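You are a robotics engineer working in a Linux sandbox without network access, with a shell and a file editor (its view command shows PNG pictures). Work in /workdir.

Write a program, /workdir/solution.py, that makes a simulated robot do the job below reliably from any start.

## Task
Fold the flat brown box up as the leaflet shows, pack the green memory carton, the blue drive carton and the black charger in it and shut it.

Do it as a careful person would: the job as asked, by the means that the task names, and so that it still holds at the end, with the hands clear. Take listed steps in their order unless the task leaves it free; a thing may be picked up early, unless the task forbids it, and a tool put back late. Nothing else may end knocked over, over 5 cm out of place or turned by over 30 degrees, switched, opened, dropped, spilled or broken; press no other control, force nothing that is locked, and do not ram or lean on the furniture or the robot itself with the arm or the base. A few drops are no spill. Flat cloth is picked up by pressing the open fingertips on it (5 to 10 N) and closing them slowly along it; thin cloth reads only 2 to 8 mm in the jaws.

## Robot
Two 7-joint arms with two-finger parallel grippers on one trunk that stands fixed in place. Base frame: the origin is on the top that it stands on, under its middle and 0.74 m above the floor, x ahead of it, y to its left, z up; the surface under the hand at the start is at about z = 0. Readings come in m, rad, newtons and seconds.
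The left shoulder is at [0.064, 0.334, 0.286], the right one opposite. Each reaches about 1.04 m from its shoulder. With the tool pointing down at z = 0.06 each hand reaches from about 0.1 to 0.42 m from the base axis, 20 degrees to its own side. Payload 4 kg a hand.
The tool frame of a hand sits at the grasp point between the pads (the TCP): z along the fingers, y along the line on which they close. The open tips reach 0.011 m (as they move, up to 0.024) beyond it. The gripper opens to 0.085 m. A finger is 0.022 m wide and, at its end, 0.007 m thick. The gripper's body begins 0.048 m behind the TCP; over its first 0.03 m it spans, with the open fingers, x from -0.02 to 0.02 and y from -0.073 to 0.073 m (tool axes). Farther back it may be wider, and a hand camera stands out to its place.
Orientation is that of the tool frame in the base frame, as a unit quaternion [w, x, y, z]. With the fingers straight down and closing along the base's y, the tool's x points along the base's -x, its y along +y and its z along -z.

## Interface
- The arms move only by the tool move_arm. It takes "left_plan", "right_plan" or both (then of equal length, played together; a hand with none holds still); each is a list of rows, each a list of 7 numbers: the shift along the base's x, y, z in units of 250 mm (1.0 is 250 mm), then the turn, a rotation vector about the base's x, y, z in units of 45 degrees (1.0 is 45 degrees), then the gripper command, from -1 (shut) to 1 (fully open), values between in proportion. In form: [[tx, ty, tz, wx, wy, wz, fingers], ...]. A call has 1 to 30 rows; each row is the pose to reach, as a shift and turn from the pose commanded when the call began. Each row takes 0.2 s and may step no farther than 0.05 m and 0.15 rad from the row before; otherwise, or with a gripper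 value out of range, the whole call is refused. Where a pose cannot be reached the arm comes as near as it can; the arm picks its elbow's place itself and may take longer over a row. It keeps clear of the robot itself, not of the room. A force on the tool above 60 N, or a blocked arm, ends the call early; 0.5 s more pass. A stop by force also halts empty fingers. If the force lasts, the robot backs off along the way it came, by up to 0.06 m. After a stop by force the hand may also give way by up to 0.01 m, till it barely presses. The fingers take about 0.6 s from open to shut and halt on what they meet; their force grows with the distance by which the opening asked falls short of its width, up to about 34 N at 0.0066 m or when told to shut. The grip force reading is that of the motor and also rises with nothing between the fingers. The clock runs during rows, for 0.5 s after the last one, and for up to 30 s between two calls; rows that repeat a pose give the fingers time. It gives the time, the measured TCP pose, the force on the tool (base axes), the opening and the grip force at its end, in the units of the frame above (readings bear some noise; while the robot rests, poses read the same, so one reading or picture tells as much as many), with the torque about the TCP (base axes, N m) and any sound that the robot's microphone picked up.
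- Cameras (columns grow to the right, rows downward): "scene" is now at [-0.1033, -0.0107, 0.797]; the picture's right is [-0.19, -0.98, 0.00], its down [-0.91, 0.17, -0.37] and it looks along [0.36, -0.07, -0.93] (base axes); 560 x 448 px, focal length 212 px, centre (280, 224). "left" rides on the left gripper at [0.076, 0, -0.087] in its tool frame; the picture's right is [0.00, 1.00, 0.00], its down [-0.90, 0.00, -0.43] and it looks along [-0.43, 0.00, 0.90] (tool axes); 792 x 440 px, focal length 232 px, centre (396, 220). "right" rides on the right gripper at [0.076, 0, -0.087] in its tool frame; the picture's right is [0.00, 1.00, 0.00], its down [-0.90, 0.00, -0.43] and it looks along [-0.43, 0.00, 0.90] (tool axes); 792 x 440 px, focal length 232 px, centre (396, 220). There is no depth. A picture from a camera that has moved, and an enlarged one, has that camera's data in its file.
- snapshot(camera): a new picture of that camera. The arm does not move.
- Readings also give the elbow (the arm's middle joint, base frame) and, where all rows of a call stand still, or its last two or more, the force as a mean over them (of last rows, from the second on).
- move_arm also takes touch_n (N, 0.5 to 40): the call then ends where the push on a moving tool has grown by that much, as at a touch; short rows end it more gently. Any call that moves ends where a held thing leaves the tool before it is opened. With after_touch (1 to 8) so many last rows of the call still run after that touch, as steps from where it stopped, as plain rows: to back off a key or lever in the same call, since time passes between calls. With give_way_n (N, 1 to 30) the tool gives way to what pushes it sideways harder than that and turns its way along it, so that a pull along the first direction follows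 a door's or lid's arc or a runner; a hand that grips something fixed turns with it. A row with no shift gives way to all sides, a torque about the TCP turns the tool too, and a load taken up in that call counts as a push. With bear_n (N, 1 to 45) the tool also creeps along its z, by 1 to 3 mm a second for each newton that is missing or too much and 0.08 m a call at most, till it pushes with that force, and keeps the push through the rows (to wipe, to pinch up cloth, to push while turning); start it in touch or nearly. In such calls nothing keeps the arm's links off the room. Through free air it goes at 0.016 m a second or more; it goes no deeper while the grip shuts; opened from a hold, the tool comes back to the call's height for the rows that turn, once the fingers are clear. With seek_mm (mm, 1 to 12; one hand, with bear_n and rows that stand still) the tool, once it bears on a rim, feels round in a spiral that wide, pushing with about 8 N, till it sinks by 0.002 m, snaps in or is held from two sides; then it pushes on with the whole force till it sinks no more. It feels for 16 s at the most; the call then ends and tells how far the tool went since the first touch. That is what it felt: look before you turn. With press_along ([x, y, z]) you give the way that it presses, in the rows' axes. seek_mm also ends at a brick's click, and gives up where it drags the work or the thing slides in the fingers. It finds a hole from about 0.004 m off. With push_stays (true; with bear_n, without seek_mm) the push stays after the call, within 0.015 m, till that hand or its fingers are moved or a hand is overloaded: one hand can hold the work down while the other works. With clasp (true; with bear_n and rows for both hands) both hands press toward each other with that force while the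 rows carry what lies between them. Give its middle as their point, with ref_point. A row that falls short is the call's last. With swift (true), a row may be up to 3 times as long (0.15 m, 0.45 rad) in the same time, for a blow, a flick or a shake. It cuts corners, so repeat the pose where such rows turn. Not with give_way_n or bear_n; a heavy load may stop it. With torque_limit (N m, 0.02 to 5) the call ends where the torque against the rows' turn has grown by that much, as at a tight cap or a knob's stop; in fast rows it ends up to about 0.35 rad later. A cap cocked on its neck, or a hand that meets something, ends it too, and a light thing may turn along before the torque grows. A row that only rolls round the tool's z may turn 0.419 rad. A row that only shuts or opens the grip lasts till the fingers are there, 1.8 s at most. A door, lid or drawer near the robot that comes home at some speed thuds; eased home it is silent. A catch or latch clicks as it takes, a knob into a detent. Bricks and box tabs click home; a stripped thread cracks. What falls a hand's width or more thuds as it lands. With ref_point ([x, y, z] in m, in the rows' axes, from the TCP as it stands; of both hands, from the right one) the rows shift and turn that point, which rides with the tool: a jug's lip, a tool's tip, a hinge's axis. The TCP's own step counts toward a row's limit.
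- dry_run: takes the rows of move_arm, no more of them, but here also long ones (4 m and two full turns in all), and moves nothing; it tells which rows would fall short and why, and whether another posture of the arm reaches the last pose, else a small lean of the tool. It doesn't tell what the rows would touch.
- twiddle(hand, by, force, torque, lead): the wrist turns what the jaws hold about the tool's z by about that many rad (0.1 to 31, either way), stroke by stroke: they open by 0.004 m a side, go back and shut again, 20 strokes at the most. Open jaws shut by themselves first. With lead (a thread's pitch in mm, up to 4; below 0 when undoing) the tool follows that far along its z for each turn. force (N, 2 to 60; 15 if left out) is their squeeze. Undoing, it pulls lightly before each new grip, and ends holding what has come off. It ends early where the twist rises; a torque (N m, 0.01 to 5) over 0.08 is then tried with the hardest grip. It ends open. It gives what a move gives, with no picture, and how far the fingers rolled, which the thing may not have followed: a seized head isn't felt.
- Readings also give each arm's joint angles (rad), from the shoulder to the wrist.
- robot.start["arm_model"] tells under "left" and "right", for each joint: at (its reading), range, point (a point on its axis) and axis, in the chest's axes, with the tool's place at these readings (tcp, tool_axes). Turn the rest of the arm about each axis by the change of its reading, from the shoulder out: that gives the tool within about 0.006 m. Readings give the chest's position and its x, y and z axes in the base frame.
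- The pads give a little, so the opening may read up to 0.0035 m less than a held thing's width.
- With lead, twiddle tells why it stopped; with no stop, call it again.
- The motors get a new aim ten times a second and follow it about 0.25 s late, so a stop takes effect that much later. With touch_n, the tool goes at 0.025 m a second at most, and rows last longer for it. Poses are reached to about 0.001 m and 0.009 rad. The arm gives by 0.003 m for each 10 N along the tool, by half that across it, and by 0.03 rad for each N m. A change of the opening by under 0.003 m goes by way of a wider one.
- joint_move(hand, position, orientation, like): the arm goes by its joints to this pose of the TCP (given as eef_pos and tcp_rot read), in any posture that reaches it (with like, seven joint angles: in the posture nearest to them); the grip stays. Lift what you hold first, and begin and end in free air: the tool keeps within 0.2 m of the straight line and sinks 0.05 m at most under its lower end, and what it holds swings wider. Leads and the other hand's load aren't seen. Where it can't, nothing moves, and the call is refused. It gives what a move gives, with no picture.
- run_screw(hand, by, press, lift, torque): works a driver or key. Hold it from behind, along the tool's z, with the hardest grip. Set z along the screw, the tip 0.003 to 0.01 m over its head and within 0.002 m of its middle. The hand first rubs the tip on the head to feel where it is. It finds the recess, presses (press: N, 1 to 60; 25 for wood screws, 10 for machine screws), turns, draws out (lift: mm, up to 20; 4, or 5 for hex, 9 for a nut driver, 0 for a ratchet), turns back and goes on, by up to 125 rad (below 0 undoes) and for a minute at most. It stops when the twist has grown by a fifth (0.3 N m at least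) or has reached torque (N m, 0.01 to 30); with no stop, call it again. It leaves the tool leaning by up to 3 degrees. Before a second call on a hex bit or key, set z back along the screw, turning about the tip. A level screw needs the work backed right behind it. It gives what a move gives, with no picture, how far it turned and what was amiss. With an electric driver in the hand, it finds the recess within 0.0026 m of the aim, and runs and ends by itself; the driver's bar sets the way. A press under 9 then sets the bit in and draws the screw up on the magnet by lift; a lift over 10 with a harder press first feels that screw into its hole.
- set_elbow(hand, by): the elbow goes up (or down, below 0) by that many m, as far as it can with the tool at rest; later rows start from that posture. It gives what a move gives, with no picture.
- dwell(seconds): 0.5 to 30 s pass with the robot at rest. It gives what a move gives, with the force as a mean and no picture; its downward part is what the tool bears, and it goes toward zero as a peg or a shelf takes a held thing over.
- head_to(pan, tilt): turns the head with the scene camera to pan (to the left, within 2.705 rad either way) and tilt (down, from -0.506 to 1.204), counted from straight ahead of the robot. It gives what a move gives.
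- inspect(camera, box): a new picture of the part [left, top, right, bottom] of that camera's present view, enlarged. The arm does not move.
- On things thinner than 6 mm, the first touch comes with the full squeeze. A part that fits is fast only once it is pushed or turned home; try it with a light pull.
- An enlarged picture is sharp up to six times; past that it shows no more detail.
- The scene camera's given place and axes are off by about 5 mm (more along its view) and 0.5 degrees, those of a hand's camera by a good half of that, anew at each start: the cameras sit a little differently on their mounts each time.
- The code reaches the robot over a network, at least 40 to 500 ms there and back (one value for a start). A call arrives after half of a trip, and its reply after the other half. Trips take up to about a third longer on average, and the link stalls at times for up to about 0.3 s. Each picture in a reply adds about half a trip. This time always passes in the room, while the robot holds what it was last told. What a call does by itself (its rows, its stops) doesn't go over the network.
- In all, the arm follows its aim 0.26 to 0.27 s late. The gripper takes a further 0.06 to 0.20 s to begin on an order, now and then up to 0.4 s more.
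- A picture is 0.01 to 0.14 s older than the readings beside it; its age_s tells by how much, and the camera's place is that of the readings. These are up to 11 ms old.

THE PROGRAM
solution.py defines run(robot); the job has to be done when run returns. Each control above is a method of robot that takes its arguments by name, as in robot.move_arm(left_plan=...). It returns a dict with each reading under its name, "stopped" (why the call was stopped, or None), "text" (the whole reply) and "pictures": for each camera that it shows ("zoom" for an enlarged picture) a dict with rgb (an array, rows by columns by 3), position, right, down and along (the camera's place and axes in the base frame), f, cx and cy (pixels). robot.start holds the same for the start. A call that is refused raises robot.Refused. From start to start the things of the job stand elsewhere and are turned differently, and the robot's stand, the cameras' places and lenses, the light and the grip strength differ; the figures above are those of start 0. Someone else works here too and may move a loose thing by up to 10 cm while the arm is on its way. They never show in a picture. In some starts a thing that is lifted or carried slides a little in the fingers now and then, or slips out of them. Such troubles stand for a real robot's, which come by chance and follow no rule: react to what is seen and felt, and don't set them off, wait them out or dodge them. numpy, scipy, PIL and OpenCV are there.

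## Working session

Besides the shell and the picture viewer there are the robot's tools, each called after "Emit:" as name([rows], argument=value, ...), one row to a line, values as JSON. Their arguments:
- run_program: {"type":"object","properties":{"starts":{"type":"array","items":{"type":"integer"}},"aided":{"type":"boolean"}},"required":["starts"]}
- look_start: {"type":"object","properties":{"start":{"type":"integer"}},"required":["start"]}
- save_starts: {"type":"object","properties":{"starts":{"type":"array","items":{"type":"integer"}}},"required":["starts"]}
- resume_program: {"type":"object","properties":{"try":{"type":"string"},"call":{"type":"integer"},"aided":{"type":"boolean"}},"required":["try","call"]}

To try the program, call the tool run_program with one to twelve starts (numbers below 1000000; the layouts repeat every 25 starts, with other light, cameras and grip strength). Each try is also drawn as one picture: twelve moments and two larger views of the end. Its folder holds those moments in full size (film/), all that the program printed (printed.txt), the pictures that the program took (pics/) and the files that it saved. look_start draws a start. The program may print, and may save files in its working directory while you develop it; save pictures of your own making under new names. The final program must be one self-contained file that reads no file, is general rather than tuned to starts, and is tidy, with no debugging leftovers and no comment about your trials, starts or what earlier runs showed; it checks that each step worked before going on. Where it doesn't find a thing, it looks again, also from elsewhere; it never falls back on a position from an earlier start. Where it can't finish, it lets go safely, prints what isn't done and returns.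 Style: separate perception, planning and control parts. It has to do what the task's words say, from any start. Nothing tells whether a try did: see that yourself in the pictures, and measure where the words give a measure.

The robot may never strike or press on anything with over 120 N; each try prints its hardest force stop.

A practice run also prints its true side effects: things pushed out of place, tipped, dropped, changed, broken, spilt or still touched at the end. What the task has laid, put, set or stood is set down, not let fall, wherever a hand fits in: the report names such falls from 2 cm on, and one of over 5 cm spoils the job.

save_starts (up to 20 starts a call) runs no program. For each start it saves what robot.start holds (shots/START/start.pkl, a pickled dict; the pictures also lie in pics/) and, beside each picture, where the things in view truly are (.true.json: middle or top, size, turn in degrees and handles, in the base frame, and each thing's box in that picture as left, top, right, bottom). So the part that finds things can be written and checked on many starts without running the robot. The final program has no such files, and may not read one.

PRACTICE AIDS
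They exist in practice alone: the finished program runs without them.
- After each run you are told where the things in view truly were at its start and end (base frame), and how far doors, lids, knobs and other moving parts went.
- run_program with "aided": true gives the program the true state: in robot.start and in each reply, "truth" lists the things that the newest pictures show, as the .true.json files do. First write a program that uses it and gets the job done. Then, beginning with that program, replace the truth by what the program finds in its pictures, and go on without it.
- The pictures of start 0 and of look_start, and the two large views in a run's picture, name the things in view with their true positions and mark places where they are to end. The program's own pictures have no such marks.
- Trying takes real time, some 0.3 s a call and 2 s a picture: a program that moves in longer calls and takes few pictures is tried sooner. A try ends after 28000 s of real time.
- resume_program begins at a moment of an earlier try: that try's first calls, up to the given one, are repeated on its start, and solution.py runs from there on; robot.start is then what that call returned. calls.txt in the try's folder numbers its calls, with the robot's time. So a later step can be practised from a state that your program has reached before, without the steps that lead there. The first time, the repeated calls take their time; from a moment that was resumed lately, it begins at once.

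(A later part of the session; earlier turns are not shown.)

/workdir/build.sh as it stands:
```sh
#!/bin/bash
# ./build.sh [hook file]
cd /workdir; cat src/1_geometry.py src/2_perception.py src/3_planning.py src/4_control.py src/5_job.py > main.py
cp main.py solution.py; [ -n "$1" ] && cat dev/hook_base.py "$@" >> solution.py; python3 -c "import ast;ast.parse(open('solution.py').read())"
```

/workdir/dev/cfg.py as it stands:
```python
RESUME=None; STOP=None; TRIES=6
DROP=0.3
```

```bash
cd /workdir; cat src/5_job.py
```

```text
# ======================================================================================================
# The job
# ======================================================================================================

SIDES = [side_name(side, 'side') for side in (-1, 1)]
WINGS = [side_name(side, 'lid wing') for side in (-1, 1)]
FRONT = ['front wall', 'wall top', 'inner wall']
MOST_SECONDS = 2400


class Job:
    """The steps of the leaflet, each with its check. A step that fails is tried again from a fresh look."""

    def __init__(self, robot):
        self.arms = Arms(robot)
        self.cameras = self.window = self.walls = self.box = None
        self.views, self.looked_after = [], None
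        self.lies, self.fallen, self.parked, self.packed = {}, {}, set(), set()
        self.failed_grasps = []
        self.latched = False

    def steps(self):
        steps = [('look round', self.face_the_room, ()),
                 ('find the flat box', self.survey, ()),
                 ('clear the bench', self.clear_the_way, ())]
        steps += [(f'fold up the {side_name(side, "side")}', self.fold_side, (side,)) for side in (1, -1)]
        steps += [(f'fold in the {ear_name(side, end)}', self.fold_ear, (side, end))
                  for side in (1, -1) for end in (-1, 1)]
        steps += [('raise the front wall', self.raise_front, ()),
                  ('roll the inner wall over and latch it', self.latch_front, ()),
                  ('fold up the back wall', self.fold_back_wall, ())]
        steps += [(f'fold the {name}', self.fold_lid_part, (name,)) for name in (*WINGS[::-1], 'lid flap')]
        steps += [('stand the box on its base', self.stand_tray, ())]
        steps += [(f'pack the {item.name}', self.pack, (item,)) for item in ITEMS]
        return steps + [('shut the lid', self.shut_lid, ())]

    def say(self, text):
        """Print the text, with left and right as they are in the room."""
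        if isinstance(self.arms.robot, Mirror):
            text = re.sub(r'(left|right)(?= (hand|side|front|back|lid))', lambda word: OTHER[word.group(1)], text)
        print(text)

    def attempt(self, title, step, arguments, tries=6):
        """Returns whether the step got done."""
        for _ in range(tries):
            try:
                step(*arguments)
                return True
            except (Trouble, ValueError, ArithmeticError, cv2.error) as trouble:
                self.say(f'{title}: {trouble}')
                self.let_go()
            if self.arms.reading['time_s'] > MOST_SECONDS:
                break
        return False

    def run(self):
        steps = self.steps()
        while steps and self.attempt(*steps[0]):
            steps.pop(0)
        if steps:
            self.say('Not done: ' + '; '.join(title for title, _, _ in steps) + '.')
        else:
            self.say('The box is folded, packed and shut.')

    # ---- looking

    def safe_height(self):
        top = self.box.outline_points()[:, 2].max() if self.box else 0.15
        return max(top + 0.05, 0.10)

    def view(self, camera):
        return self.cameras.view(camera, self.arms.picture(camera))

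    def overview(self):
        return self.cameras.view('scene', self.arms.picture('scene', self.window))

    def look(self, *free):
        """From the rest poses, find the box's place and the named angles anew."""
        self.arms.go_to_rest(self.safe_height())
        self.views = [self.overview()] + [self.view(hand) for hand in HANDS]
        self.box = track_box(self.views, self.box, free)
        self.looked_after = self.arms.moves

    def fresh_look(self, *free):
        """Look, unless nothing has been moved since the last look."""
        if self.looked_after != self.arms.moves:
            self.look(*free)

    def confirm_box(self, *hands, slack=5):
        """Check that the box still lies where the plan has it."""
        seen = next(box_guesses([self.overview()] + [self.view(hand) for hand in hands], self.box, ()))
        distance, turned = seen.place.strays(self.box.place)
        if distance > slack or turned > slack / 2:
            raise Trouble('the box has moved')

    def require(self, name, least, most=120):
        if not least <= self.box.angle(name) <= most:
            raise Trouble(f'the {name} stands at {self.box.angle(name):.0f} degrees')

    def face_the_room(self):
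        """Aim the head at the work. The front of the box needs room on the right: if that is scarce, mirror all."""
        self.arms.go_to_rest(0.0)
        self.arms.call('head_to', pan=0.0, tilt=1.15)
        picture = self.arms.picture('scene')
        view = plain_view('scene', picture, bench_colour([picture]))
        right_end, left_end, far_end = bench_ends(view)
        if left_end + right_end > 0.02:
            self.arms = Arms(Mirror(self.arms.robot, self.arms.reading))
            right_end, left_end = -left_end, -right_end
        self.window, self.walls = work_window(view), wall_balls(right_end, left_end, far_end)

    def survey(self):
        """Find the blank, and calibrate the cameras on it from several sides."""
        arms = self.arms
        arms.go_to_rest(0.0)
        pictures = [('scene', arms.picture('scene', self.window))] + [(hand, arms.picture(hand)) for hand in HANDS]
        for hand in HANDS:
            arms.travel(**{hand: viewpoints(hand)[:1]})
            pictures.append((hand, arms.picture(hand)))
            arms.go_to_rest(0.0)
        self.cameras = Cameras(pictures)
        self.box = self.cameras.blank
        self.views, self.looked_after = [self.cameras.view(*pair) for pair in pictures], arms.moves

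    def locate(self, item):
        """Find the item in the last views, or else from other viewpoints."""
        lie = find_item(self.views[:1], item, CARD)
        if not lie or not lies_in_tray(lie, self.box.place):
            lie = find_item(self.views, item)
        if item in self.fallen:
            lie = find_fallen_item(self.views + self.fallen[item], item) or lie
        for index, hand in itertools.product((2, 1, 0), HANDS):
            if not lie:
                self.arms.travel(**{hand: [viewpoints(hand)[index].at_least(self.safe_height())]})
                self.views.append(self.view(hand))
                self.arms.go_to_rest(self.safe_height())
                lie = find_item(self.views[-1:], item)
                if not lie and item in self.fallen:
                    lie = find_fallen_item(self.views[-1:], item, self.views[:-1])
        if not lie:
            raise Trouble(f'the {item.name} is nowhere to be seen')
        self.lies[item] = lie
        return lie

    def look_closely(self, hand, item):
        """The item's lie by the hand's camera, which is over it. A view that shows it elsewhere is kept."""
        lie, view = self.lies[item], self.view(hand)
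        seen = find_item([view], item, min(lie.floor, CARD))
        if not seen or not seen.named_like(lie).agrees_with(lie):
            seen = find_fallen_item([view], item, self.views, near=lie)
        if not seen or not seen.named_like(lie).agrees_with(lie):
            self.fallen[item] = [view] if seen else []
            raise Trouble(f'the {item.name} does not lie as it did')
        return seen.named_like(lie)

    # ---- letting go

    def let_go(self):
        """Open what is gripped, back off along the fingers and go to rest."""
        arms, self.looked_after = self.arms, None
        for hand in HANDS:
            try:
                arms.take_bearings(hand)
                if arms.aim[hand].pos[2] < 0.2 and arms.gap(hand) > 0.001:
                    arms.grip(hand, arms.gap(hand) + 0.016)
                    arms.move(hand, arms.aim[hand].backed(0.05), step=0.02)
                    arms.take_bearings(hand)
            except Trouble as trouble:
                self.say(f'letting go: {trouble}')
        try:
            arms.go_to_rest(self.safe_height())
        except Trouble as trouble:
            self.say(f'letting go: {trouble}')

    # ---- moving the items

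    def plan_move(self, item, slot=None):
        """The grasp and goal with which to take the item from where it was seen to the slot, or else out of the way."""
        def fixed(in_tray):
            return np.concatenate([self.walls, card_balls(self.box, in_tray)])

        lie, bench = self.lies[item], BenchMap(self.views, self.box, self.lies, item)
        in_tray = lies_in_tray(lie, self.box.place)
        others = [item_balls(other, at) for other, at in self.lies.items() if other is not item and not in_tray]
        goals = dict.fromkeys(HANDS, [(0.0, slot)]) if slot else waiting_places(bench, self.box, self.lies, item)
        return plan_transfer(bench, item, lie, np.concatenate([fixed(in_tray), *others]), goals, fixed(True),
                             PACKING_DEPTH if slot else item.height - 4, self.failed_grasps)

    def transfer(self, grasp, goal):
        """Pick an item up and set it down at the goal; if that fails, put it back."""
        arms, hand, item = self.arms, grasp.hand, grasp.item
        height = carry_height(self.box, self.lies[item], goal)
        self.take(grasp)
        self.fallen[item] = []
        origin = arms.aim[hand]
        try:
            self.set_down(hand, grasp.setting_down(goal, 0), height)
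        except Trouble:
            if arms.is_carrying(hand):
                self.set_down(hand, origin.opened(item.width / 1000), height)
            raise
        del self.fallen[item]
        self.lies[item] = goal

    def take(self, grasp):
        """Look at the item from close by, and grip it. The grasp counts as failed until the item is held."""
        arms, hand, item = self.arms, grasp.hand, grasp.item
        planned = grasp.pose(self.lies[item], 36)
        self.failed_grasps.append(planned)
        arms.come_over(hand, planned.raised(0.06), self.safe_height())
        lie = self.look_closely(hand, item)
        in_tray = lies_in_tray(lie, self.box.place)
        around = grasp.pose(lie, TRAY_PLAY if in_tray and lie.is_flat else BENCH_PLAY)
        above = around.shifted(lie.tipping.apply(UP) * (0.045 if in_tray else grasp.depth / 1000 + 0.012))
        arms.move(hand, above)
        arms.move(hand, around, step=0.005, touch_n=5)
        if arms.aim[hand].apart(around)[0] < 0.005:
            arms.grip_item(hand)
        if not arms.is_carrying(hand) or abs(1000 * arms.gap(hand) - item.width + 1.5) > 4:
            arms.grip(hand, around.gap)
            arms.move(hand, above)
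            raise Trouble(f'the fingers did not get a square grip on the {item.name}')
        self.failed_grasps.clear()

    def set_down(self, hand, pose, height):
        """Carry the held item over the pose, lower it till it touches, and let it go."""
        arms, holding = self.arms, pose.opened(0.0)
        arms.travel(**{hand: [arms.aim[hand].at_least(pose.pos[2] + height), holding.raised(height),
                              holding.raised(min(height, 0.058))]})
        if not arms.is_carrying(hand):
            raise Trouble('the item has slipped out of the fingers')
        arms.move(hand, holding.raised(-0.008), step=0.005, touch_n=3)
        if arms.aim[hand].pos[2] > pose.pos[2] + 0.016:
            raise Trouble('the item came down on something')
        arms.grip(hand, pose.gap + RELEASE_PLAY / 1000)
        arms.lift(hand, 0.06)

    def park(self, item):
        """Set the item down outside the work strip. If the box leaves no room to take it, slide the box away first."""
        lie = self.lies[item]
        self.parked.add(item)
        try:
            plan = self.plan_move(item)
        except Trouble:
            if self.latched and not self.box.tipped and not lies_in_tray(lie, self.box.place):
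                self.slide_box(retreat_from(lie))
            raise
        self.transfer(*plan)

    def must_move(self, item):
        lie = self.locate(item)
        return is_in_the_way(item, lie, self.box) or lie.y > 0 and self.box.is_flat and item not in self.parked

    def clear_the_way(self):
        """Park every item that lies where the box or the hands will need room, or on the wrong side of the blank."""
        def urgency(item):
            lie = self.lies[item]
            return lies_in_tray(lie, self.box.place), lie.y < 0, lie.x + 0.5 * abs(lie.y)

        for _ in range(2 * len(ITEMS) + 1):
            self.fresh_look()
            blocking = [item for item in ITEMS if item not in self.packed and self.must_move(item)]
            if not blocking:
                return
            self.park(max(blocking, key=urgency))
        raise Trouble('items still lie in the way')

    def is_packed(self, item):
        """Any sighting will do, as the walls hide or shade a part of the item in some views."""
        def sightings():
            yield from (find_item([view], item, CARD) for view in self.views)
            yield find_fallen_item(self.views, item, near=self.lies.get(item))

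        return any(lie and lies_packed(item, lie, self.box.place) for lie in sightings())

    def put_in_slot(self, item):
        self.packed.discard(item)
        self.bring_box(LID_STATION, slack=40)
        self.locate(item)
        x, y, _ = self.box.place.point(item.slot, SLOT_Y)
        try:
            plan = self.plan_move(item, Lie(x, y, self.box.place.yaw, CARD))
        except Trouble:
            self.park(item)
            raise
        self.transfer(*plan)
        self.look('back wall', 'lid')
        if not self.is_packed(item):
            self.fallen[item] = []
            raise Trouble(f'the {item.name} does not lie in its place')

    def is_crammed(self):
        """Whether all items lie flat in the tray, but so close together that the fingers fail to take them again."""
        return len(self.failed_grasps) > 1 and all(
            lie.is_flat and lies_in_tray(lie, self.box.place) for lie in map(self.locate, ITEMS))

    def pack(self, item):
        """Set the item down in its slot, and again any earlier one that has left its own.

        An item that has fallen is taken up and set down properly, by way of the bench if it lies on the box.
        """
        def comes_later(other):
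            return not (other in self.fallen and lies_in_tray(self.lies[other], self.box.place))

        self.fresh_look('back wall', 'lid')
        if self.is_crammed():
            self.packed.update(ITEMS)
            return
        for other in list(self.fallen):
            if not lies_free(self.locate(other), self.box):
                self.park(other)
                self.look('back wall', 'lid')
        for other in sorted(ITEMS[:ITEMS.index(item) + 1], key=comes_later):
            if other in self.fallen or not self.is_packed(other):
                self.put_in_slot(other)
            self.packed.add(other)

    # ---- moving the box

    def slide_blank(self, goal):
        """Take the flat blank between the two hands, by its edges, and slide it to the goal."""
        arms, places = self.arms, places_between(self.box.place, goal, pitch=3)
< truncated lines 325-376 >
...did not follow the hands')

    # ---- folding

    def hold(self, hand, pose, force, slack=5):
        self.arms.press(hand, pose, force, self.safe_height())
        self.confirm_box(OTHER[hand], slack=slack)

    def wedge(self, hand, pusher, length, force, angle=0.0):
        """Push the fingers against the free edge of a panel; returns the radius at which they push with the force."""
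        arms, low = self.arms, max((length - 10) * sin(angle) - 4, -2.2)
        arms.come_over(hand, pusher.at(length + 8, low + 7), self.safe_height())
        arms.move(hand, pusher.at(length + 8, low), step=0.003)
        radius = length - 5.5
        while radius > length - 17:
            arms.move(hand, pusher.at(radius * cos(angle), low), step=0.003)
            load = arms.steady_force(hand)
            push = load @ pusher.out - 0.25 * max(load[2], 0)
            radius -= min(4, (force - push) / ARM_STIFFNESS)
            if push > 0.7 * force:
                return radius
        if angle < 5:
            raise Trouble('the fingers did not meet the edge of the card')
        return length - 10

    def fold_panel(self, hand, pusher, name, length, force, top, seconds):
        """Swing a panel that lies on the bench up and past upright, and hold it there so that the crease sets."""
        arms, start = self.arms, max(self.box.angle(name), 0.0)
        radius = self.wedge(hand, pusher, length, force, start)
        near = min(radius, length - 8)

        def arc(angle):
            return pusher.behind(angle, np.interp(angle, (55, 90), (radius, near)))

        rising = [pusher.wedging(angle, radius) for angle in (2, 4, 7, 10, 14, 18, 22, 26, 30, 35, 40, 45, 50, 55)
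                  if angle > start]
        arms.move(hand, *rising, *map(arc, np.linspace(max(start, 60), top, 16)))
        arms.wait(seconds)
        arms.move(hand, *map(arc, np.linspace(top, 50, 9)))
        arms.lift(hand, 0.06)
        arms.lift(OTHER[hand], 0.06)
        self.box = self.box.folded({name: top - 60})
        self.look(name)

    def fold_side(self, side):
        name = side_name(side, 'side')
        self.fresh_look(name)
        if side < 0:
            self.bring_box(SIDES_STATION)
        else:
            self.bring_blank()
        if self.box.angle(name) < 74:
            hand, pusher, hold = plan_side_fold(self.box.place, side)
            self.hold(OTHER[hand], hold, 35)
            self.fold_panel(hand, pusher, name, SIDE_LENGTH, force=15, top=140, seconds=10)
        self.require(name, 70)

    def fold_ear(self, side, end):
        arms, name, top = self.arms, ear_name(side, end), 150
        self.fresh_look(name)
        self.require(side_name(side, 'side'), 55)
        self.bring_box(SIDES_STATION, slack=20)
        hand, at, hold = plan_ear_fold(self.box, side, end, top)
        self.hold(OTHER[hand], hold, 20)
        arms.come_over(hand, at(-35), self.safe_height())
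        arms.move(hand, *map(at, np.linspace(-28, top, 20)))
        arms.wait(5)
        arms.move(hand, *map(at, np.linspace(top, 55, 10)))
        arms.lift(hand, 0.07)
        arms.lift(OTHER[hand], 0.07)
        self.box = self.box.folded({name: 85})
        self.look(name, side_name(side, 'side'))
        self.require(name, 45)

    def hold_base(self):
        place = self.box.place
        rot = attitude(place.axis(0, 1), (place.axis(1, 0), 8), (place.axis(0, 1), 28))
        self.hold('left', tips_on(place.point(5, 28, CARD), rot), 35)

    def raise_front(self):
        """Curl the tip of the front up, scoop it into the jaws and lift it about the front crease."""
        arms = self.arms
        self.fresh_look(*FRONT)
        self.bring_box(FRONT_STATION)
        if self.box.angle('front wall') > 35:
            return
        place = self.box.place
        self.hold_base()
        pusher = Pusher(place.point(0, -115.3), place.axis(0, -1), FRONT_LEAN)
        radius = self.wedge('right', pusher, 46.2, 9.5, min(sum(map(self.box.angle, FRONT)), 20))
        arms.move('right', *(pusher.wedging(angle, radius + angle / 22) for angle in np.linspace(3, 60, 20)))
        arms.wait(2)
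        arms.move('right', pusher.at(58, 38), pusher.at(58, 70), step=0.01)

        def jaws(wall, tilt, gap, back=0.0):
            y, z = -WALL_CREASE - 48.8 * cos(wall), CARD / 2 + 48.8 * sin(wall)
            return front_jaws(place, y - 24.5 * sin(tilt) - back, z + 24.5 * cos(tilt), tilt, gap)

        arms.travel(right=[jaws(0, 38, 0.044, back=42).raised(0.06)])
        arms.move('right', jaws(0, 38, 0.044, back=42), step=0.015)
        if arms.move('right', jaws(0, 38, 0.044), step=0.005, touch_n=8):
            raise Trouble('the edge of the card did not go into the jaws')
        arms.grip('right', 0.0)
        arms.move('right', *(jaws(wall, 38 * (1 - wall / 85), 0.0) for wall in np.linspace(0, 97, 22)))
        arms.wait(6)
        arms.move('right', *(jaws(wall, min(90 - wall, 25), 0.0) for wall in np.linspace(95, 55, 8)))
        arms.grip('right', 0.03)
        arms.move('right', arms.aim['right'].backed(0.05))
        arms.lift('left', 0.06)
        self.box = self.box.folded({'front wall': 52, 'wall top': 10, 'inner wall': 10})
        self.look(*FRONT)
        self.require('front wall', 35)

    def bend_inner_wall(self):
        """Push the top of the raised front inward and down over the ears.

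        While the crease is stiff, the ears may hold the fingers up; it is then bent once more.
        """
        arms, place = self.arms, self.box.place

        def fingers(*points):
            return [front_jaws(place, y - 6.5 * cos(22), z - 6.5 * sin(22), 22, 0.0) for y, z in points]

        bend = fingers((-60, 76), (-45, 73), (-40, 66), (-42, 58), (-44, 52), (-45, 46))
        for _ in range(2):
            arms.come_over('right', *fingers((-145, 66)), self.safe_height())
            arms.move('right', *fingers((-90, 72)), step=0.01)
            arms.move('right', *bend, step=0.004)
            arms.wait(4)
            held_up = arms.measured('right').pos[2] - bend[-1].pos[2]
            arms.move('right', *fingers((-52, 62), (-75, 85), (-110, 100), (-140, 100)), step=0.012)
            if held_up < 0.0085:
                return

    def roll_inner_wall(self):
        """One pad stands the front wall up while the other rolls the inner wall down."""
        arms, place, gap = self.arms, self.box.place, 0.04
        arms.come_over('right', outer_pad(place, -140, 29, 48, gap), self.safe_height())
        walls = [(-WALL_CREASE - 36 * cos(wall) - 1.5 * sin(wall), 1.5 + 36 * sin(wall) - 1.5 * cos(wall), 48)
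                 for wall in (55, 75, 91)]
        roll = [(-110, 29, 48), *walls] + [(-67, z, tilt) for z, tilt in
                                           ((36, 30), (36, 15), (36, 5), (27, 5), (20, 3), (14, 0), (8, 0))]
        arms.move('right', *(outer_pad(place, *way, gap) for way in roll), step=0.005, swing=4)
        self.box = self.box.folded(dict.fromkeys(FRONT + SIDES + [ear_name(side, -1) for side in (-1, 1)], 90))

    def squeeze_front(self):
        """Squeeze the two walls together. Pulling up and rocking lets the tabs slide over the base to their slots;
        pushing down then dips them in, so that they stay when the fingers open."""
        arms, place = self.arms, self.box.place

        def squeezing(z, gap, tilt=0):
            return outer_pad(place, -67, z, tilt, gap).opened(0.0)

        for z, gap in ((8, 0.03), (13, 0.03), (13, 0.022), (16, 0.022)):
            arms.move('right', outer_pad(place, -67, z, 0, gap), step=0.006)
        if arms.gap('right') > 0.04:
            raise Trouble('the inner wall has slipped up between the fingers')
        arms.move('right', outer_pad(place, -67, 16, 0, 0.014), step=0.006)
        for z, gap in ((18, 0.014), (20, 0.01), (22, 0.01)):
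            arms.move('right', squeezing(z, gap), step=0.006)
        for _ in range(5):
            if arms.gap('right') > 0.0099:
                arms.move('right', *(squeezing(22, 0.01, tilt) for tilt in (-7, 5, 0)), swing=3)
        if arms.gap('right') > 0.012:
            raise Trouble('the inner wall did not come up against the front wall')
        for z in range(16, 0, -2):
            if arms.force('right')[2] < 16:
                arms.move('right', squeezing(z, 0.01), step=0.003)
        arms.wait(2)
        arms.grip('right', 0.03)
        arms.lift('right', 0.06)

    def press_wall_top(self):
        arms, place = self.arms, self.box.place
        arms.come_over('right', front_jaws(place, RIM_MIDDLE, 66, 0, 0.0), 0.08)
        for z in np.arange(50, 31, -2):
            if arms.force('right')[2] < 31:
                arms.move('right', front_jaws(place, RIM_MIDDLE, z, 0, 0.0), step=0.003)
        arms.lift('right', 0.04)

    def latch_front(self):
        self.raise_front()
        self.hold_base()
        if self.box.angle('front wall') < 82:
            self.bend_inner_wall()
            self.roll_inner_wall()
        else:
            self.arms.come_over('right', outer_pad(self.box.place, -75, 12, 0, 0.036), self.safe_height())
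        self.squeeze_front()
        self.press_wall_top()
        self.arms.lift('left', 0.06)
        self.look('front wall')
        if self.arms.sounds.count('click') < 2:
            raise Trouble('the tabs did not click home')
        self.require('front wall', 84)
        self.latched = True

    def hold_lid(self, hand, spot, rot, force):
        """Press the lid to the bench; once the back wall is creased, that tips the tray up."""
        self.box = replace(self.box, tipped=True)
        self.hold(hand, tips_on(self.box.place.point(*spot, CARD), rot), force, slack=14)

    def pinch_tray(self, tipped_by):
        arms, jaws = self.arms, tray_pinch(self.box.place, tipped_by, 0.04)
        arms.come_over('right', jaws.backed(0.06), self.safe_height())
        arms.move('right', jaws, step=0.015)
        arms.grip('right', 0.0)

    def release_tray(self):
        self.arms.grip('right', 0.04)
        self.arms.move('right', self.arms.aim['right'].backed(0.055))

    def fold_back_wall(self):
        """With the lid held down, roll the tray up about the back crease. It stays tipped, the lid on the bench."""
        arms = self.arms
        self.fresh_look('back wall')
        if self.box.tipped and self.box.angle('back wall') > 30:
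            return
        if self.box.angle('back wall') < 10:
            self.bring_box(LID_STATION)
        place, tipped_by = self.box.place, self.box.angle('back wall')
        self.hold_lid('left', (-75, 212), attitude(place.axis(0, 1)), 25)
        self.pinch_tray(tipped_by)
        arms.move('right', *(tray_pinch(place, angle, 0.0) for angle in np.linspace(tipped_by, 96, 15)))
        arms.wait(8)
        arms.move('right', *(tray_pinch(place, angle, 0.0) for angle in np.linspace(90, 50, 7)))
        self.release_tray()
        arms.lift('left', 0.06)
        self.box = self.box.folded({'back wall': 43})
        self.look('back wall')
        if not self.box.tipped:
            raise Trouble('the tray has fallen back')
        self.require('back wall', 28)

    def fold_lid_part(self, name):
        self.fresh_look(name)
        place = self.box.place
        right, back = place.axis(1, 0), place.axis(0, 1)
        hand, pusher, spot, rot = {
            WINGS[1]: ('right', Pusher(place.point(WING_CREASE, 186), right), (-40, 200), attitude(-back, (back, 10))),
            WINGS[0]: ('left', Pusher(place.point(-WING_CREASE, 195), -right, camera=-1), (50, 185),
                       attitude(right, (right, 20), (back, -12))),
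            'lid flap': ('left', Pusher(place.point(0, FLAP_CREASE), back, -12), (20, 150),
                         attitude(right, (right, 12), (back, -10)))}[name]
        length, force, top, least, most = ((FLAP_LENGTH, 15, 117, 45, 80) if name == 'lid flap'
                                           else (WING_LENGTH, 13, 158, 82, 110))
        if self.box.angle(name) < least:
            self.hold_lid(OTHER[hand], spot, rot, 35)
            self.fold_panel(hand, pusher, name, length, force, top, seconds=6)
        self.require(name, least, most)

    def stand_tray(self):
        self.fresh_look('back wall')
        if self.box.tipped:
            tipped_by = self.box.angle('back wall')
            self.pinch_tray(tipped_by)
            self.arms.move('right', *(tray_pinch(self.box.place, angle, 0.0) for angle in np.linspace(tipped_by, 0, 9)))
            self.release_tray()
            self.box = replace(self.box, tipped=False)
            self.look('back wall', 'lid')
        if self.box.tipped:
            raise Trouble('the tray has tipped up again')

    def shut_lid(self):
        """The left hand swings the lid over; the right holds the rim, then steers the flap in behind it."""
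        arms = self.arms
        self.fresh_look('back wall', 'lid')
        self.bring_box(LID_STATION, slack=30)
        place, wall, lid = self.box.place, self.box.angle('back wall'), self.box.angle('lid')
        right, back = place.axis(1, 0), place.axis(0, 1)
        guide, upright = Pusher(place.point(5, 0), -back, 12), max(lid, 33)
        if lid < 25:
            self.hold('right', tips_on(place.point(10, -68, RIM_HEIGHT), attitude(right, (right, 17), (back, -25))), 15)
        arms.come_over('left', behind_lid(place, wall, lid).shifted(0.025 * back), self.safe_height())
        arms.move('left', behind_lid(place, wall, lid), step=0.008)
        arms.move('left', *(behind_lid(place, angle, lid) for angle in np.linspace(wall, 90, 14)),
                  *(behind_lid(place, 90, angle) for angle in np.linspace(lid, upright, 8)))
        if lid < 25:
            arms.move('right', arms.aim['right'].raised(0.02), arms.aim['right'].raised(0.02).shifted(-0.06 * back))
            arms.take_bearings('right')
        arms.travel(right=[guide.at(125, 90, 12), guide.at(105, 54, 12)])
        halfway = max(upright, 50)
        arms.move('left', *(behind_lid(place, 90, angle) for angle in np.linspace(upright, halfway, 4)))
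        arms.move('left', *(behind_lid(place, 90, angle, 62) for angle in np.linspace(halfway, 75, 11)), step=0.005)
        for out, angle in ((80, 75), (74, 75), (68, 74), (62, 73), (57, 73), (53, 73), (53, 76), (53, 80), (53, 84)):
            arms.play({'right': straight_path(arms.aim['right'], [guide.at(out, 54, 12)], 0.003, 8),
                       'left': [behind_lid(place, 90, angle, 62)]})
        arms.move('right', guide.at(80, 58, 12), guide.at(120, 100, 12), step=0.01)
        arms.move('left', *(behind_lid(place, 90, angle, 62) for angle in (88, 92, 96)), step=0.002)
        arms.wait(8)
        arms.move('left', arms.aim['left'].raised(0.02), step=0.004)
        self.box = self.box.folded({'back wall': 90, 'lid': 90, 'lid flap': 87})
        self.look('back wall', 'lid')
        self.require('back wall', 84)
        self.require('lid', 84)


def run(robot):
    Job(robot).run()
```

```bash
cd /workdir; cat src/4_control.py
```

```text
# ======================================================================================================
# Control: moving the arms and taking pictures
# ======================================================================================================

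MOST_CALLS_A_MOVE = 16
ARM_STIFFNESS = 2.5  # newtons for each millimetre that a push is aimed beyond the card


class Mirror:
    """The robot as seen in a mirror, left for right, so that one plan serves rooms that lie either way."""
    FLIP, FLIP_QUATERNION = np.array([1, -1, 1]), np.array([1, -1, 1, -1])

    def __init__(self, robot, reading):
        self.robot, self.Refused = robot, robot.Refused
        self.start = self.reflect(reading)

    def reflect(self, reply):
        image = dict(reply)
        for hand, other in OTHER.items():
            if f'{other}_eef_pos' in reply:
                image.update({f'{hand}_{key}': reply[f'{other}_{key}'] for key in ('finger_gap', 'joint angles')})
                image.update({f'{hand}_{key}': self.FLIP * reply[f'{other}_{key}']
                              for key in ('eef_pos', 'ft_force', 'elbow')})
                image[f'{hand}_tcp_rot'] = self.FLIP_QUATERNION * reply[f'{other}_tcp_rot']
        image['pictures'] = {OTHER.get(camera, camera): self.reflect_picture(picture)
                             for camera, picture in reply.get('pictures', {}).items()}
        return image

    def reflect_picture(self, picture):
        rgb = np.ascontiguousarray(picture['rgb'][:, ::-1])
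        return {**picture, 'rgb': rgb, 'cx': rgb.shape[1] - picture['cx'], 'right': -self.FLIP * picture['right'],
                **{key: self.FLIP * picture[key] for key in ('position', 'down', 'along')}}

    def move_arm(self, **arguments):
        plans = {f'{OTHER[hand]}_plan': (np.array(arguments.pop(f'{hand}_plan')) * (1, -1, 1, -1, 1, -1, 1)).tolist()
                 for hand in HANDS if f'{hand}_plan' in arguments}
        return self.reflect(self.robot.move_arm(**plans, **arguments))

    def joint_move(self, hand, position, orientation, like):
        return self.reflect(self.robot.joint_move(hand=OTHER[hand], position=(self.FLIP * position).tolist(),
                                                  orientation=(self.FLIP_QUATERNION * orientation).tolist(), like=like))

    def dwell(self, seconds):
        return self.reflect(self.robot.dwell(seconds=seconds))

    def snapshot(self, camera):
        return self.reflect(self.robot.snapshot(camera=OTHER.get(camera, camera)))

    def inspect(self, camera, box):
        """The box is in the pixels of the real picture."""
        return self.reflect(self.robot.inspect(camera=OTHER.get(camera, camera), box=box))


class Arms:
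    """Runs paths of poses on the robot and keeps track of the pose that each hand was last told."""

    def __init__(self, robot):
        self.robot = robot
        self.reading = robot.start
        self.sounds = []
        self.moves = 0
        self.laden = set()
        self.aim = {hand: self.measured(hand) for hand in HANDS}

    def call(self, control, **arguments):
        try:
            reply = getattr(self.robot, control)(**arguments)
        except self.robot.Refused as refusal:
            raise Trouble(f'{control} was refused: {refusal}') from refusal
        self.reading = {**self.reading, **reply}
        self.sounds += re.findall(r'\w+', str(reply.get('heard') or ''))
        return reply

    def measured(self, hand):
        w, x, y, z = self.reading[f'{hand}_tcp_rot']
        return Pose(np.array(self.reading[f'{hand}_eef_pos']), Rotation.from_quat([x, y, z, w]), self.gap(hand))

    def gap(self, hand):
        return self.reading[f'{hand}_finger_gap']

    def force(self, hand):
        return np.array(self.reading[f'{hand}_ft_force'])

    def wait(self, seconds):
        self.call('dwell', seconds=seconds)

    def steady_force(self, hand):
        self.wait(0.6)
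        return self.force(hand)

    def take_bearings(self, hand):
        """Count further moves from where the hand really is."""
        self.aim[hand] = self.measured(hand).opened(self.aim[hand].gap)

    def rows(self, hand, path):
        start = self.aim[hand]
        return [[*map(float, (pose.pos - start.pos) / 0.25),
                 *map(float, (pose.rot * start.rot.inv()).as_rotvec() / (np.pi / 4)),
                 float(np.clip(2 * pose.gap / FULL_GAP - 1, -1, 1))] for pose in path]

    def fell_short(self, hand):
        """Whether the hand is farther from its aim than the load on it explains."""
        distance, turned = self.measured(hand).apart(self.aim[hand])
        load = np.linalg.norm(self.force(hand))
        return distance > 0.007 + 0.001 * load or turned > 3 + 0.4 * load

    def is_carrying(self, hand):
        return hand in self.laden and self.aim[hand].gap == 0 and self.gap(hand) > 0.016

    def play(self, paths, **options):
        """Run one path a hand, together. Returns whether a touch, if one was asked for, ended them early.

        Card that slides off the fingers also stops the robot; the paths then go on from where it stands.
        """
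        restarts = 0 if any(map(self.is_carrying, paths)) else 8
        for _ in range(MOST_CALLS_A_MOVE):
            if not any(paths.values()):
                return False
            length = min(max(map(len, paths.values())), 30)
            part = {hand: (path + (path[-1:] or [self.aim[hand]]) * length)[:length] for hand, path in paths.items()}
            plans = {f'{hand}_plan': self.rows(hand, path) for hand, path in part.items()}
            stopped = self.call('move_arm', **plans, **options)['stopped']
            self.moves += 1
            for hand, path in part.items():
                self.aim[hand] = path[-1]
                if stopped or 'bear_n' in options or self.fell_short(hand):
                    self.take_bearings(hand)
            if not stopped:
                paths = {hand: path[length:] and straight_path(self.aim[hand], path[length:length + 1], 0.049, 8.5)
                         + path[length + 1:] for hand, path in paths.items()}
            elif 'left the tool' in stopped and restarts:
                row = re.search(r'row (\d+)', stopped)
                row = min(max(int(row.group(1)), 1), length) if row else 1
                paths = {hand: straight_path(self.aim[hand], [part[hand][row - 1]], 0.045, 8) + path[row:]
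                         for hand, path in paths.items()}
                restarts -= 1
            elif 'touch_n' in options and 'left the tool' not in stopped:
                return True
            else:
                raise Trouble(f'a move was stopped: {stopped}')
        raise Trouble('a move did not come to its end')

    def move(self, hand, *targets, step=0.045, swing=8, **options):
        """Go through the targets along straight lines."""
        return self.play({hand: straight_path(self.aim[hand], targets, step, swing)}, **options)

    def travel(self, **targets):
        """Take each named hand through its list of targets in free air, and check that it got there."""
        for _ in range(2):
            self.play({hand: travel_path(hand, self.aim[hand], self.reading[f'{hand}_joint angles'][6], poses)
                       for hand, poses in targets.items()})
            for hand in targets:
                self.take_bearings(hand)
            misses = {hand: self.aim[hand].apart(poses[-1]) for hand, poses in targets.items()}
            targets = {hand: [targets[hand][-1].at_least(self.aim[hand].pos[2]), targets[hand][-1]]
                       for hand, (distance, turned) in misses.items() if distance > 0.012 or turned > 4}
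            if not targets:
                return
        raise Trouble('a hand did not get to its place')

    def come_over(self, hand, pose, height):
        """Cross to the pose at a safe height and come down to it."""
        self.travel(**{hand: [self.aim[hand].at_least(height), pose.at_least(height), pose]})

    def grip(self, hand, gap):
        self.laden.discard(hand)
        self.move(hand, self.aim[hand].opened(gap))

    def grip_item(self, hand):
        self.grip(hand, 0.0)
        self.laden.add(hand)

    def lift(self, hand, by):
        self.move(hand, self.aim[hand].raised(by))
        self.take_bearings(hand)

    def go_to_rest(self, height):
        """Take the hands up to the height, then to their rest poses."""
        away = [hand for hand in HANDS if self.aim[hand].apart(rest_pose(hand))[0] > 0.012]
        if away:
            self.travel(**{hand: [self.aim[hand].at_least(height), rest_pose(hand)] for hand in away})
        for hand in away:
            pose = self.aim[hand]
            if elbow_swing(hand, pose, np.array(self.reading[f'{hand}_elbow'])) > 0.06:
                x, y, z, w = pose.rot.as_quat().tolist()
                self.call('joint_move', hand=hand, position=pose.pos.tolist(), orientation=[w, x, y, z],
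                          like=REST_JOINTS)
                self.take_bearings(hand)

    def press(self, hand, pose, force, height):
        """Press the shut fingers down at the pose and keep the push while the other hand works."""
        self.come_over(hand, pose.raised(0.012), height)
        touched = self.move(hand, pose.raised(-0.01), step=0.003, touch_n=4)
        if not touched or self.aim[hand].pos[2] > pose.pos[2] + 0.007:
            raise Trouble(f'the {hand} hand did not find the card where it meant to hold it')
        self.move(hand, self.aim[hand], bear_n=force, push_stays=True, press_along=[0, 0, -1])

    def picture(self, camera, window=None):
        if window is None:
            return self.call('snapshot', camera=camera)['pictures'][camera]
        return self.call('inspect', camera=camera, box=window)['pictures']['zoom']
```

```bash
cd /workdir; wc runs/068_start209/calls.txt; sed -n 215,300p runs/068_start209/calls.txt | cut -c1-220; ls runs/068_start209/pics | grep png | tail -60 | tr '\n' ' '; cat lg.sh sl.sh r.sh; cat dev/hook_job.py
```

```text
 455 1820 9288 runs/068_start209/calls.txt
215 482.9 s snapshot
216 483.6 s snapshot
217 488.9 s move_arm
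218 491.1 s move_arm
219 492.4 s move_arm
220 492.8 s inspect
221 493.4 s snapshot
222 496.0 s move_arm
223 498.1 s move_arm
224 503.4 s move_arm
225 508.3 s dwell
226 511.6 s move_arm
227 514.0 s move_arm
228 521.5 s move_arm
229 524.3 s move_arm
230 525.4 s move_arm
231 526.5 s move_arm
232 527.7 s move_arm
233 528.8 s move_arm
234 530.5 s move_arm
235 532.9 s move_arm
236 534.5 s move_arm
237 538.8 s move_arm
238 540.1 s move_arm
239 540.5 s inspect
240 541.1 s snapshot
241 541.7 s snapshot
242 546.9 s move_arm
243 549.1 s move_arm
244 550.4 s move_arm
245 550.8 s inspect
246 551.4 s snapshot
247 554.2 s move_arm
248 556.3 s move_arm
249 561.6 s move_arm
250 566.6 s dwell
251 569.9 s move_arm
252 572.2 s move_arm
253 579.2 s move_arm
254 580.9 s move_arm
255 582.6 s move_arm
256 584.2 s move_arm
257 585.4 s move_arm
258 587.1 s move_arm
259 588.2 s move_arm
260 589.9 s move_arm
261 591.9 s move_arm
262 593.1 s move_arm
263 594.2 s move_arm
264 595.5 s move_arm
265 596.7 s move_arm
266 597.8 s move_arm
267 600.7 s dwell
268 602.5 s move_arm
269 603.9 s move_arm
270 605.4 s move_arm
271 607.6 s move_arm
272 608.7 s move_arm
273 609.8 s move_arm
274 610.9 s move_arm
275 612.1 s move_arm
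276 613.2 s move_arm
277 614.3 s move_arm
278 615.6 s move_arm
279 619.7 s move_arm
280 620.1 s inspect
281 620.6 s snapshot
282 621.2 s snapshot
283 622.0 s inspect
284 622.7 s snapshot
285 623.2 s snapshot
286 628.2 s move_arm
287 630.5 s move_arm
288 631.7 s move_arm
289 632.1 s inspect
290 632.7 s snapshot
291 635.0 s move_arm
292 637.1 s move_arm
293 642.5 s move_arm
294 647.4 s dwell
295 650.8 s move_arm
296 653.0 s move_arm
297 660.0 s move_arm
298 663.2 s move_arm
299 664.9 s move_arm
300 666.1 s move_arm
181_right.png 186_zoom.png 187_right.png 196_zoom.png 197_left.png 198_right.png 203_zoom.png 204_right.png 213_zoom.png 214_left.png 215_right.png 217_zoom.png 218_right.png 226_zoom.png 227_left.png 228_right.png 232_zoom.png 233_right.png 256_zoom.png 257_left.png 258_right.png 262_zoom.png 263_right.png 283_zoom.png 284_left.png 285_right.png 289_zoom.png 290_right.png 326_zoom.png 327_left.png 328_right.png 329_zoom.png 330_left.png 331_right.png 335_zoom.png 336_right.png 362_zoom.png 363_left.png 364_right.png 369_zoom.png 370_right.png 408_zoom.png 409_left.png 410_right.png 411_zoom.png 412_left.png 414_right.png 418_zoom.png 419_right.png 458_zoom.png 459_left.png 460_right.png 461_zoom.png 463_left.png 464_right.png 468_zoom.png 469_right.png 507_zoom.png 508_left.png 509_right.png #!/bin/bash
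# ./lg.sh RUNDIR from_step [nlines]
awk -v s="[$2]" 'index($0,s)==1{p=1} p' /workdir/runs/$1/log.txt | head -${3:-40} | cut -c1-${4:-170} | sed 's/ move / /; s/the commanded pose.*//; s/  */ /g'
#!/bin/bash
# ./sl.sh RUN from_call to_call
awk -v a=$2 -v b=$3 '{n=$1; sub("#","",n); if (n+0>0) c=n+0} c>=a && c<=b' /workdir/runs/$1/log.txt | sed 's/ move / /; s/stopped in row/sir/; s/the force on the tool changed by as[^|]*|/touch|/; s/  */ /g' | cut -c1-${4:-140}
#!/bin/bash
# ./r.sh RUN STEP [STOP] [TRIES] : build for a resume; prints the call number.   ./r.sh - 0 STOP TRIES : from the start
cd /workdir
if [ "$1" = "-" ]; then echo "RESUME=None; STOP=${3:-None}; TRIES=${4:-1}" > dev/cfg.py
else R=$(basename $(ls -d runs/$1*|head -1)); echo "RESUME=('$R',$2); STOP=${3:-None}; TRIES=${4:-1}" > dev/cfg.py
python3 -c "import pickle;print('$R call',pickle.load(open('runs/$R/state/%02d.pkl'%$2,'rb'))['n'])"; fi
./build.sh dev/hook_job.py

RESUME=None
STOP=None
ABS=False
DROP=0
exec(open('/workdir/dev/cfg.py').read())
def truth_box(spy,mir):
    T=spy.T; t=T.get('flat brown box')
    if not t: return None,{}
    pl=Place(t['centre'][0],-t['centre'][1] if mir else t['centre'][1],180-t['yaw'] if mir else t['yaw'])
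    sw=lambda n: n.replace('left','#').replace('right','left').replace('#','right') if mir else n
    return pl,{sw(n):v['now'] for n,v in T.items() if 'now' in v and sw(n) in PANELS},t.get('tilt',0)
def ab(n): return ''.join(w[0] for w in n.split())
def report(j,spy,free=()):
    mir=isinstance(j.arms.robot,Mirror); r=truth_box(spy,mir); b=j.box
    o='  #%d look (%.0f,%.0f,%.1f)'%(spy.n,b.place.x*1000,b.place.y*1000,b.place.yaw)
    if r[0]:
        if not b.tipped: o+=' err %.1f,%.1f,%.1f'%(1000*(b.place.x-r[0].x),1000*(b.place.y-r[0].y),wrap(b.place.yaw-r[0].yaw))
        o+=''.join(' %s %.0f/%.0f'%(ab(n),b.angle(n),r[1].get(n,np.nan)) for n in PANELS if n in free or abs(b.angle(n)-r[1].get(n,b.angle(n)))>9)
        if r[2]: o+=' tilt %s'%r[2]
    else: o+=''.join(' %s %.0f'%(ab(n),b.angle(n)) for n in free)
    open('looks.txt','a').write(o+'\n'); open('log.txt','a').write(o+'\n')
def dump_state(j):
    b=j.box; c=j.cameras
    d={k:v for k,v in vars(j).items() if k not in('arms','box','cameras','views','lies','looked_after','parked','packed','fallen','failed_grasps')}
    return dict(mir=isinstance(j.arms.robot,Mirror),sounds=j.arms.sounds,gaps={h:j.arms.aim[h].gap for h in HANDS},rest=d,
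      box=b and (b.place.x,b.place.y,b.place.yaw,b.angles,b.tipped),cam=c and (c.bench,c.errors),
      places={i.name:(p.x,p.y,p.yaw) for i,p in j.lies.items()})
def load_state(j,spy,s):
    if s['mir']: j.arms=Arms(Mirror(spy,spy.start))
    j.arms.sounds=s['sounds']; vars(j).update(s['rest'])
    for h in HANDS: j.arms.aim[h]=j.arms.aim[h].opened(s['gaps'][h])
    if s['box']: j.box=Box(Place(*s['box'][:3]),*s['box'][3:])
    if s['cam']: j.cameras=Cameras.__new__(Cameras); j.cameras.bench,j.cameras.errors=s['cam']
    j.lies={i:Lie(*s['places'][i.name]) for i in ITEMS if i.name in s['places']}
def run(robot):
    import traceback
    spy=Spy(robot); j=Job(spy); first=0
    if RESUME:
        s=pickle.load(open('/workdir/runs/%s/state/%02d.pkl'%RESUME,'rb')); load_state(j,spy,s); first=RESUME[1]; spy.n=s['n']; spy.T=s['T']
    look=Job.look
    def spy_look(self,*free,**kw):
        r=look(self,*free,**kw); report(self,spy,free); spy.tag(dump_state(self),free); return r
    Job.look=spy_look
    rest=Arms.go_to_rest
    def abs_rest(self,height):
        away=[h for h in HANDS if np.linalg.norm(self.aim[h].pos-rest_pose(h).pos)>0.005]; rest(self,height)
        for h in away:
            pose=rest_pose(h); x,y,z,w=pose.rot.as_quat().tolist()
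            self.call('joint_move',hand=h,position=pose.pos.tolist(),orientation=[w,x,y,z],like=list(map(float,self.reading[h+'_joint angles']))); self.take_bearings(h)
    if ABS: Arms.go_to_rest=abs_rest
    sd=Job.set_down; dropped=set(); rng=np.random.default_rng(int(1e6*abs(spy.start['left_eef_pos'][1]))+int(1e6*abs(spy.start['right_eef_pos'][0])))
    def drop(self,hand,pose,height):
        if DROP and spy.step[:4]=='pack' and spy.step not in dropped and rng.random()<DROP:
            dropped.add(spy.step); a=self.arms; h=pose.opened(0.0); top=a.aim[hand].at_least(pose.pos[2]+height)
            path=travel_path(hand,a.aim[hand],a.reading[hand+'_joint angles'][6],[top,h.raised(height)])
            near=[k for k,q in enumerate(path) if np.linalg.norm(q.pos[:2]-pose.pos[:2])<(0.27 if height>0.1 else 0.12)]
            k=rng.choice(near); a.play({hand:path[:k+1]}); at=np.round(self.box.place.to_own(a.aim[hand].pos)); a.grip(hand,pose.gap+0.012); a.wait(1.5); self.overview()
            t=spy.T[spy.step[9:]]; c=np.array(t['centre'])*(1,-1 if isinstance(a.robot,Mirror) else 1,1)
            print('DROP',spy.step[9:14],at,'->',np.round(self.box.place.to_own(c)),t['yaw'],t.get('tilt'),'#%d'%spy.n)
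            raise Trouble('forced')
        return sd(self,hand,pose,height)
    Job.set_down=drop
    os.makedirs('state',exist_ok=True); t0=time.time()
    steps=j.steps()
    for k,(title,step,args) in enumerate(steps):
        if k<first: continue
        j.arms.wait(0.5)
        pickle.dump({**dump_state(j),'n':spy.n,'T':spy.T},open('state/%02d.pkl'%k,'wb'))
        spy.step=title; 
        for f in('looks.txt','log.txt'): open(f,'a').write('[%d] #%d t%.0f r%.0f %s\n'%(k,spy.n,spy.last['time_s'],time.time()-t0,title))
        if STOP is not None and k>=STOP: return
        try:
            if not j.attempt(title,step,args,*([TRIES] if TRIES else [])): print('FAILED at',k); return
        except BaseException: print(traceback.format_exc()[-900:]); return
        if k==1: report(j,spy)
    print('DONE t%.0f r%.0f'%(spy.last['time_s'],time.time()-t0),{ab(n):v['now'] for n,v in spy.T.items() if n in('lid','back wall','lid flap','inner wall')})
```

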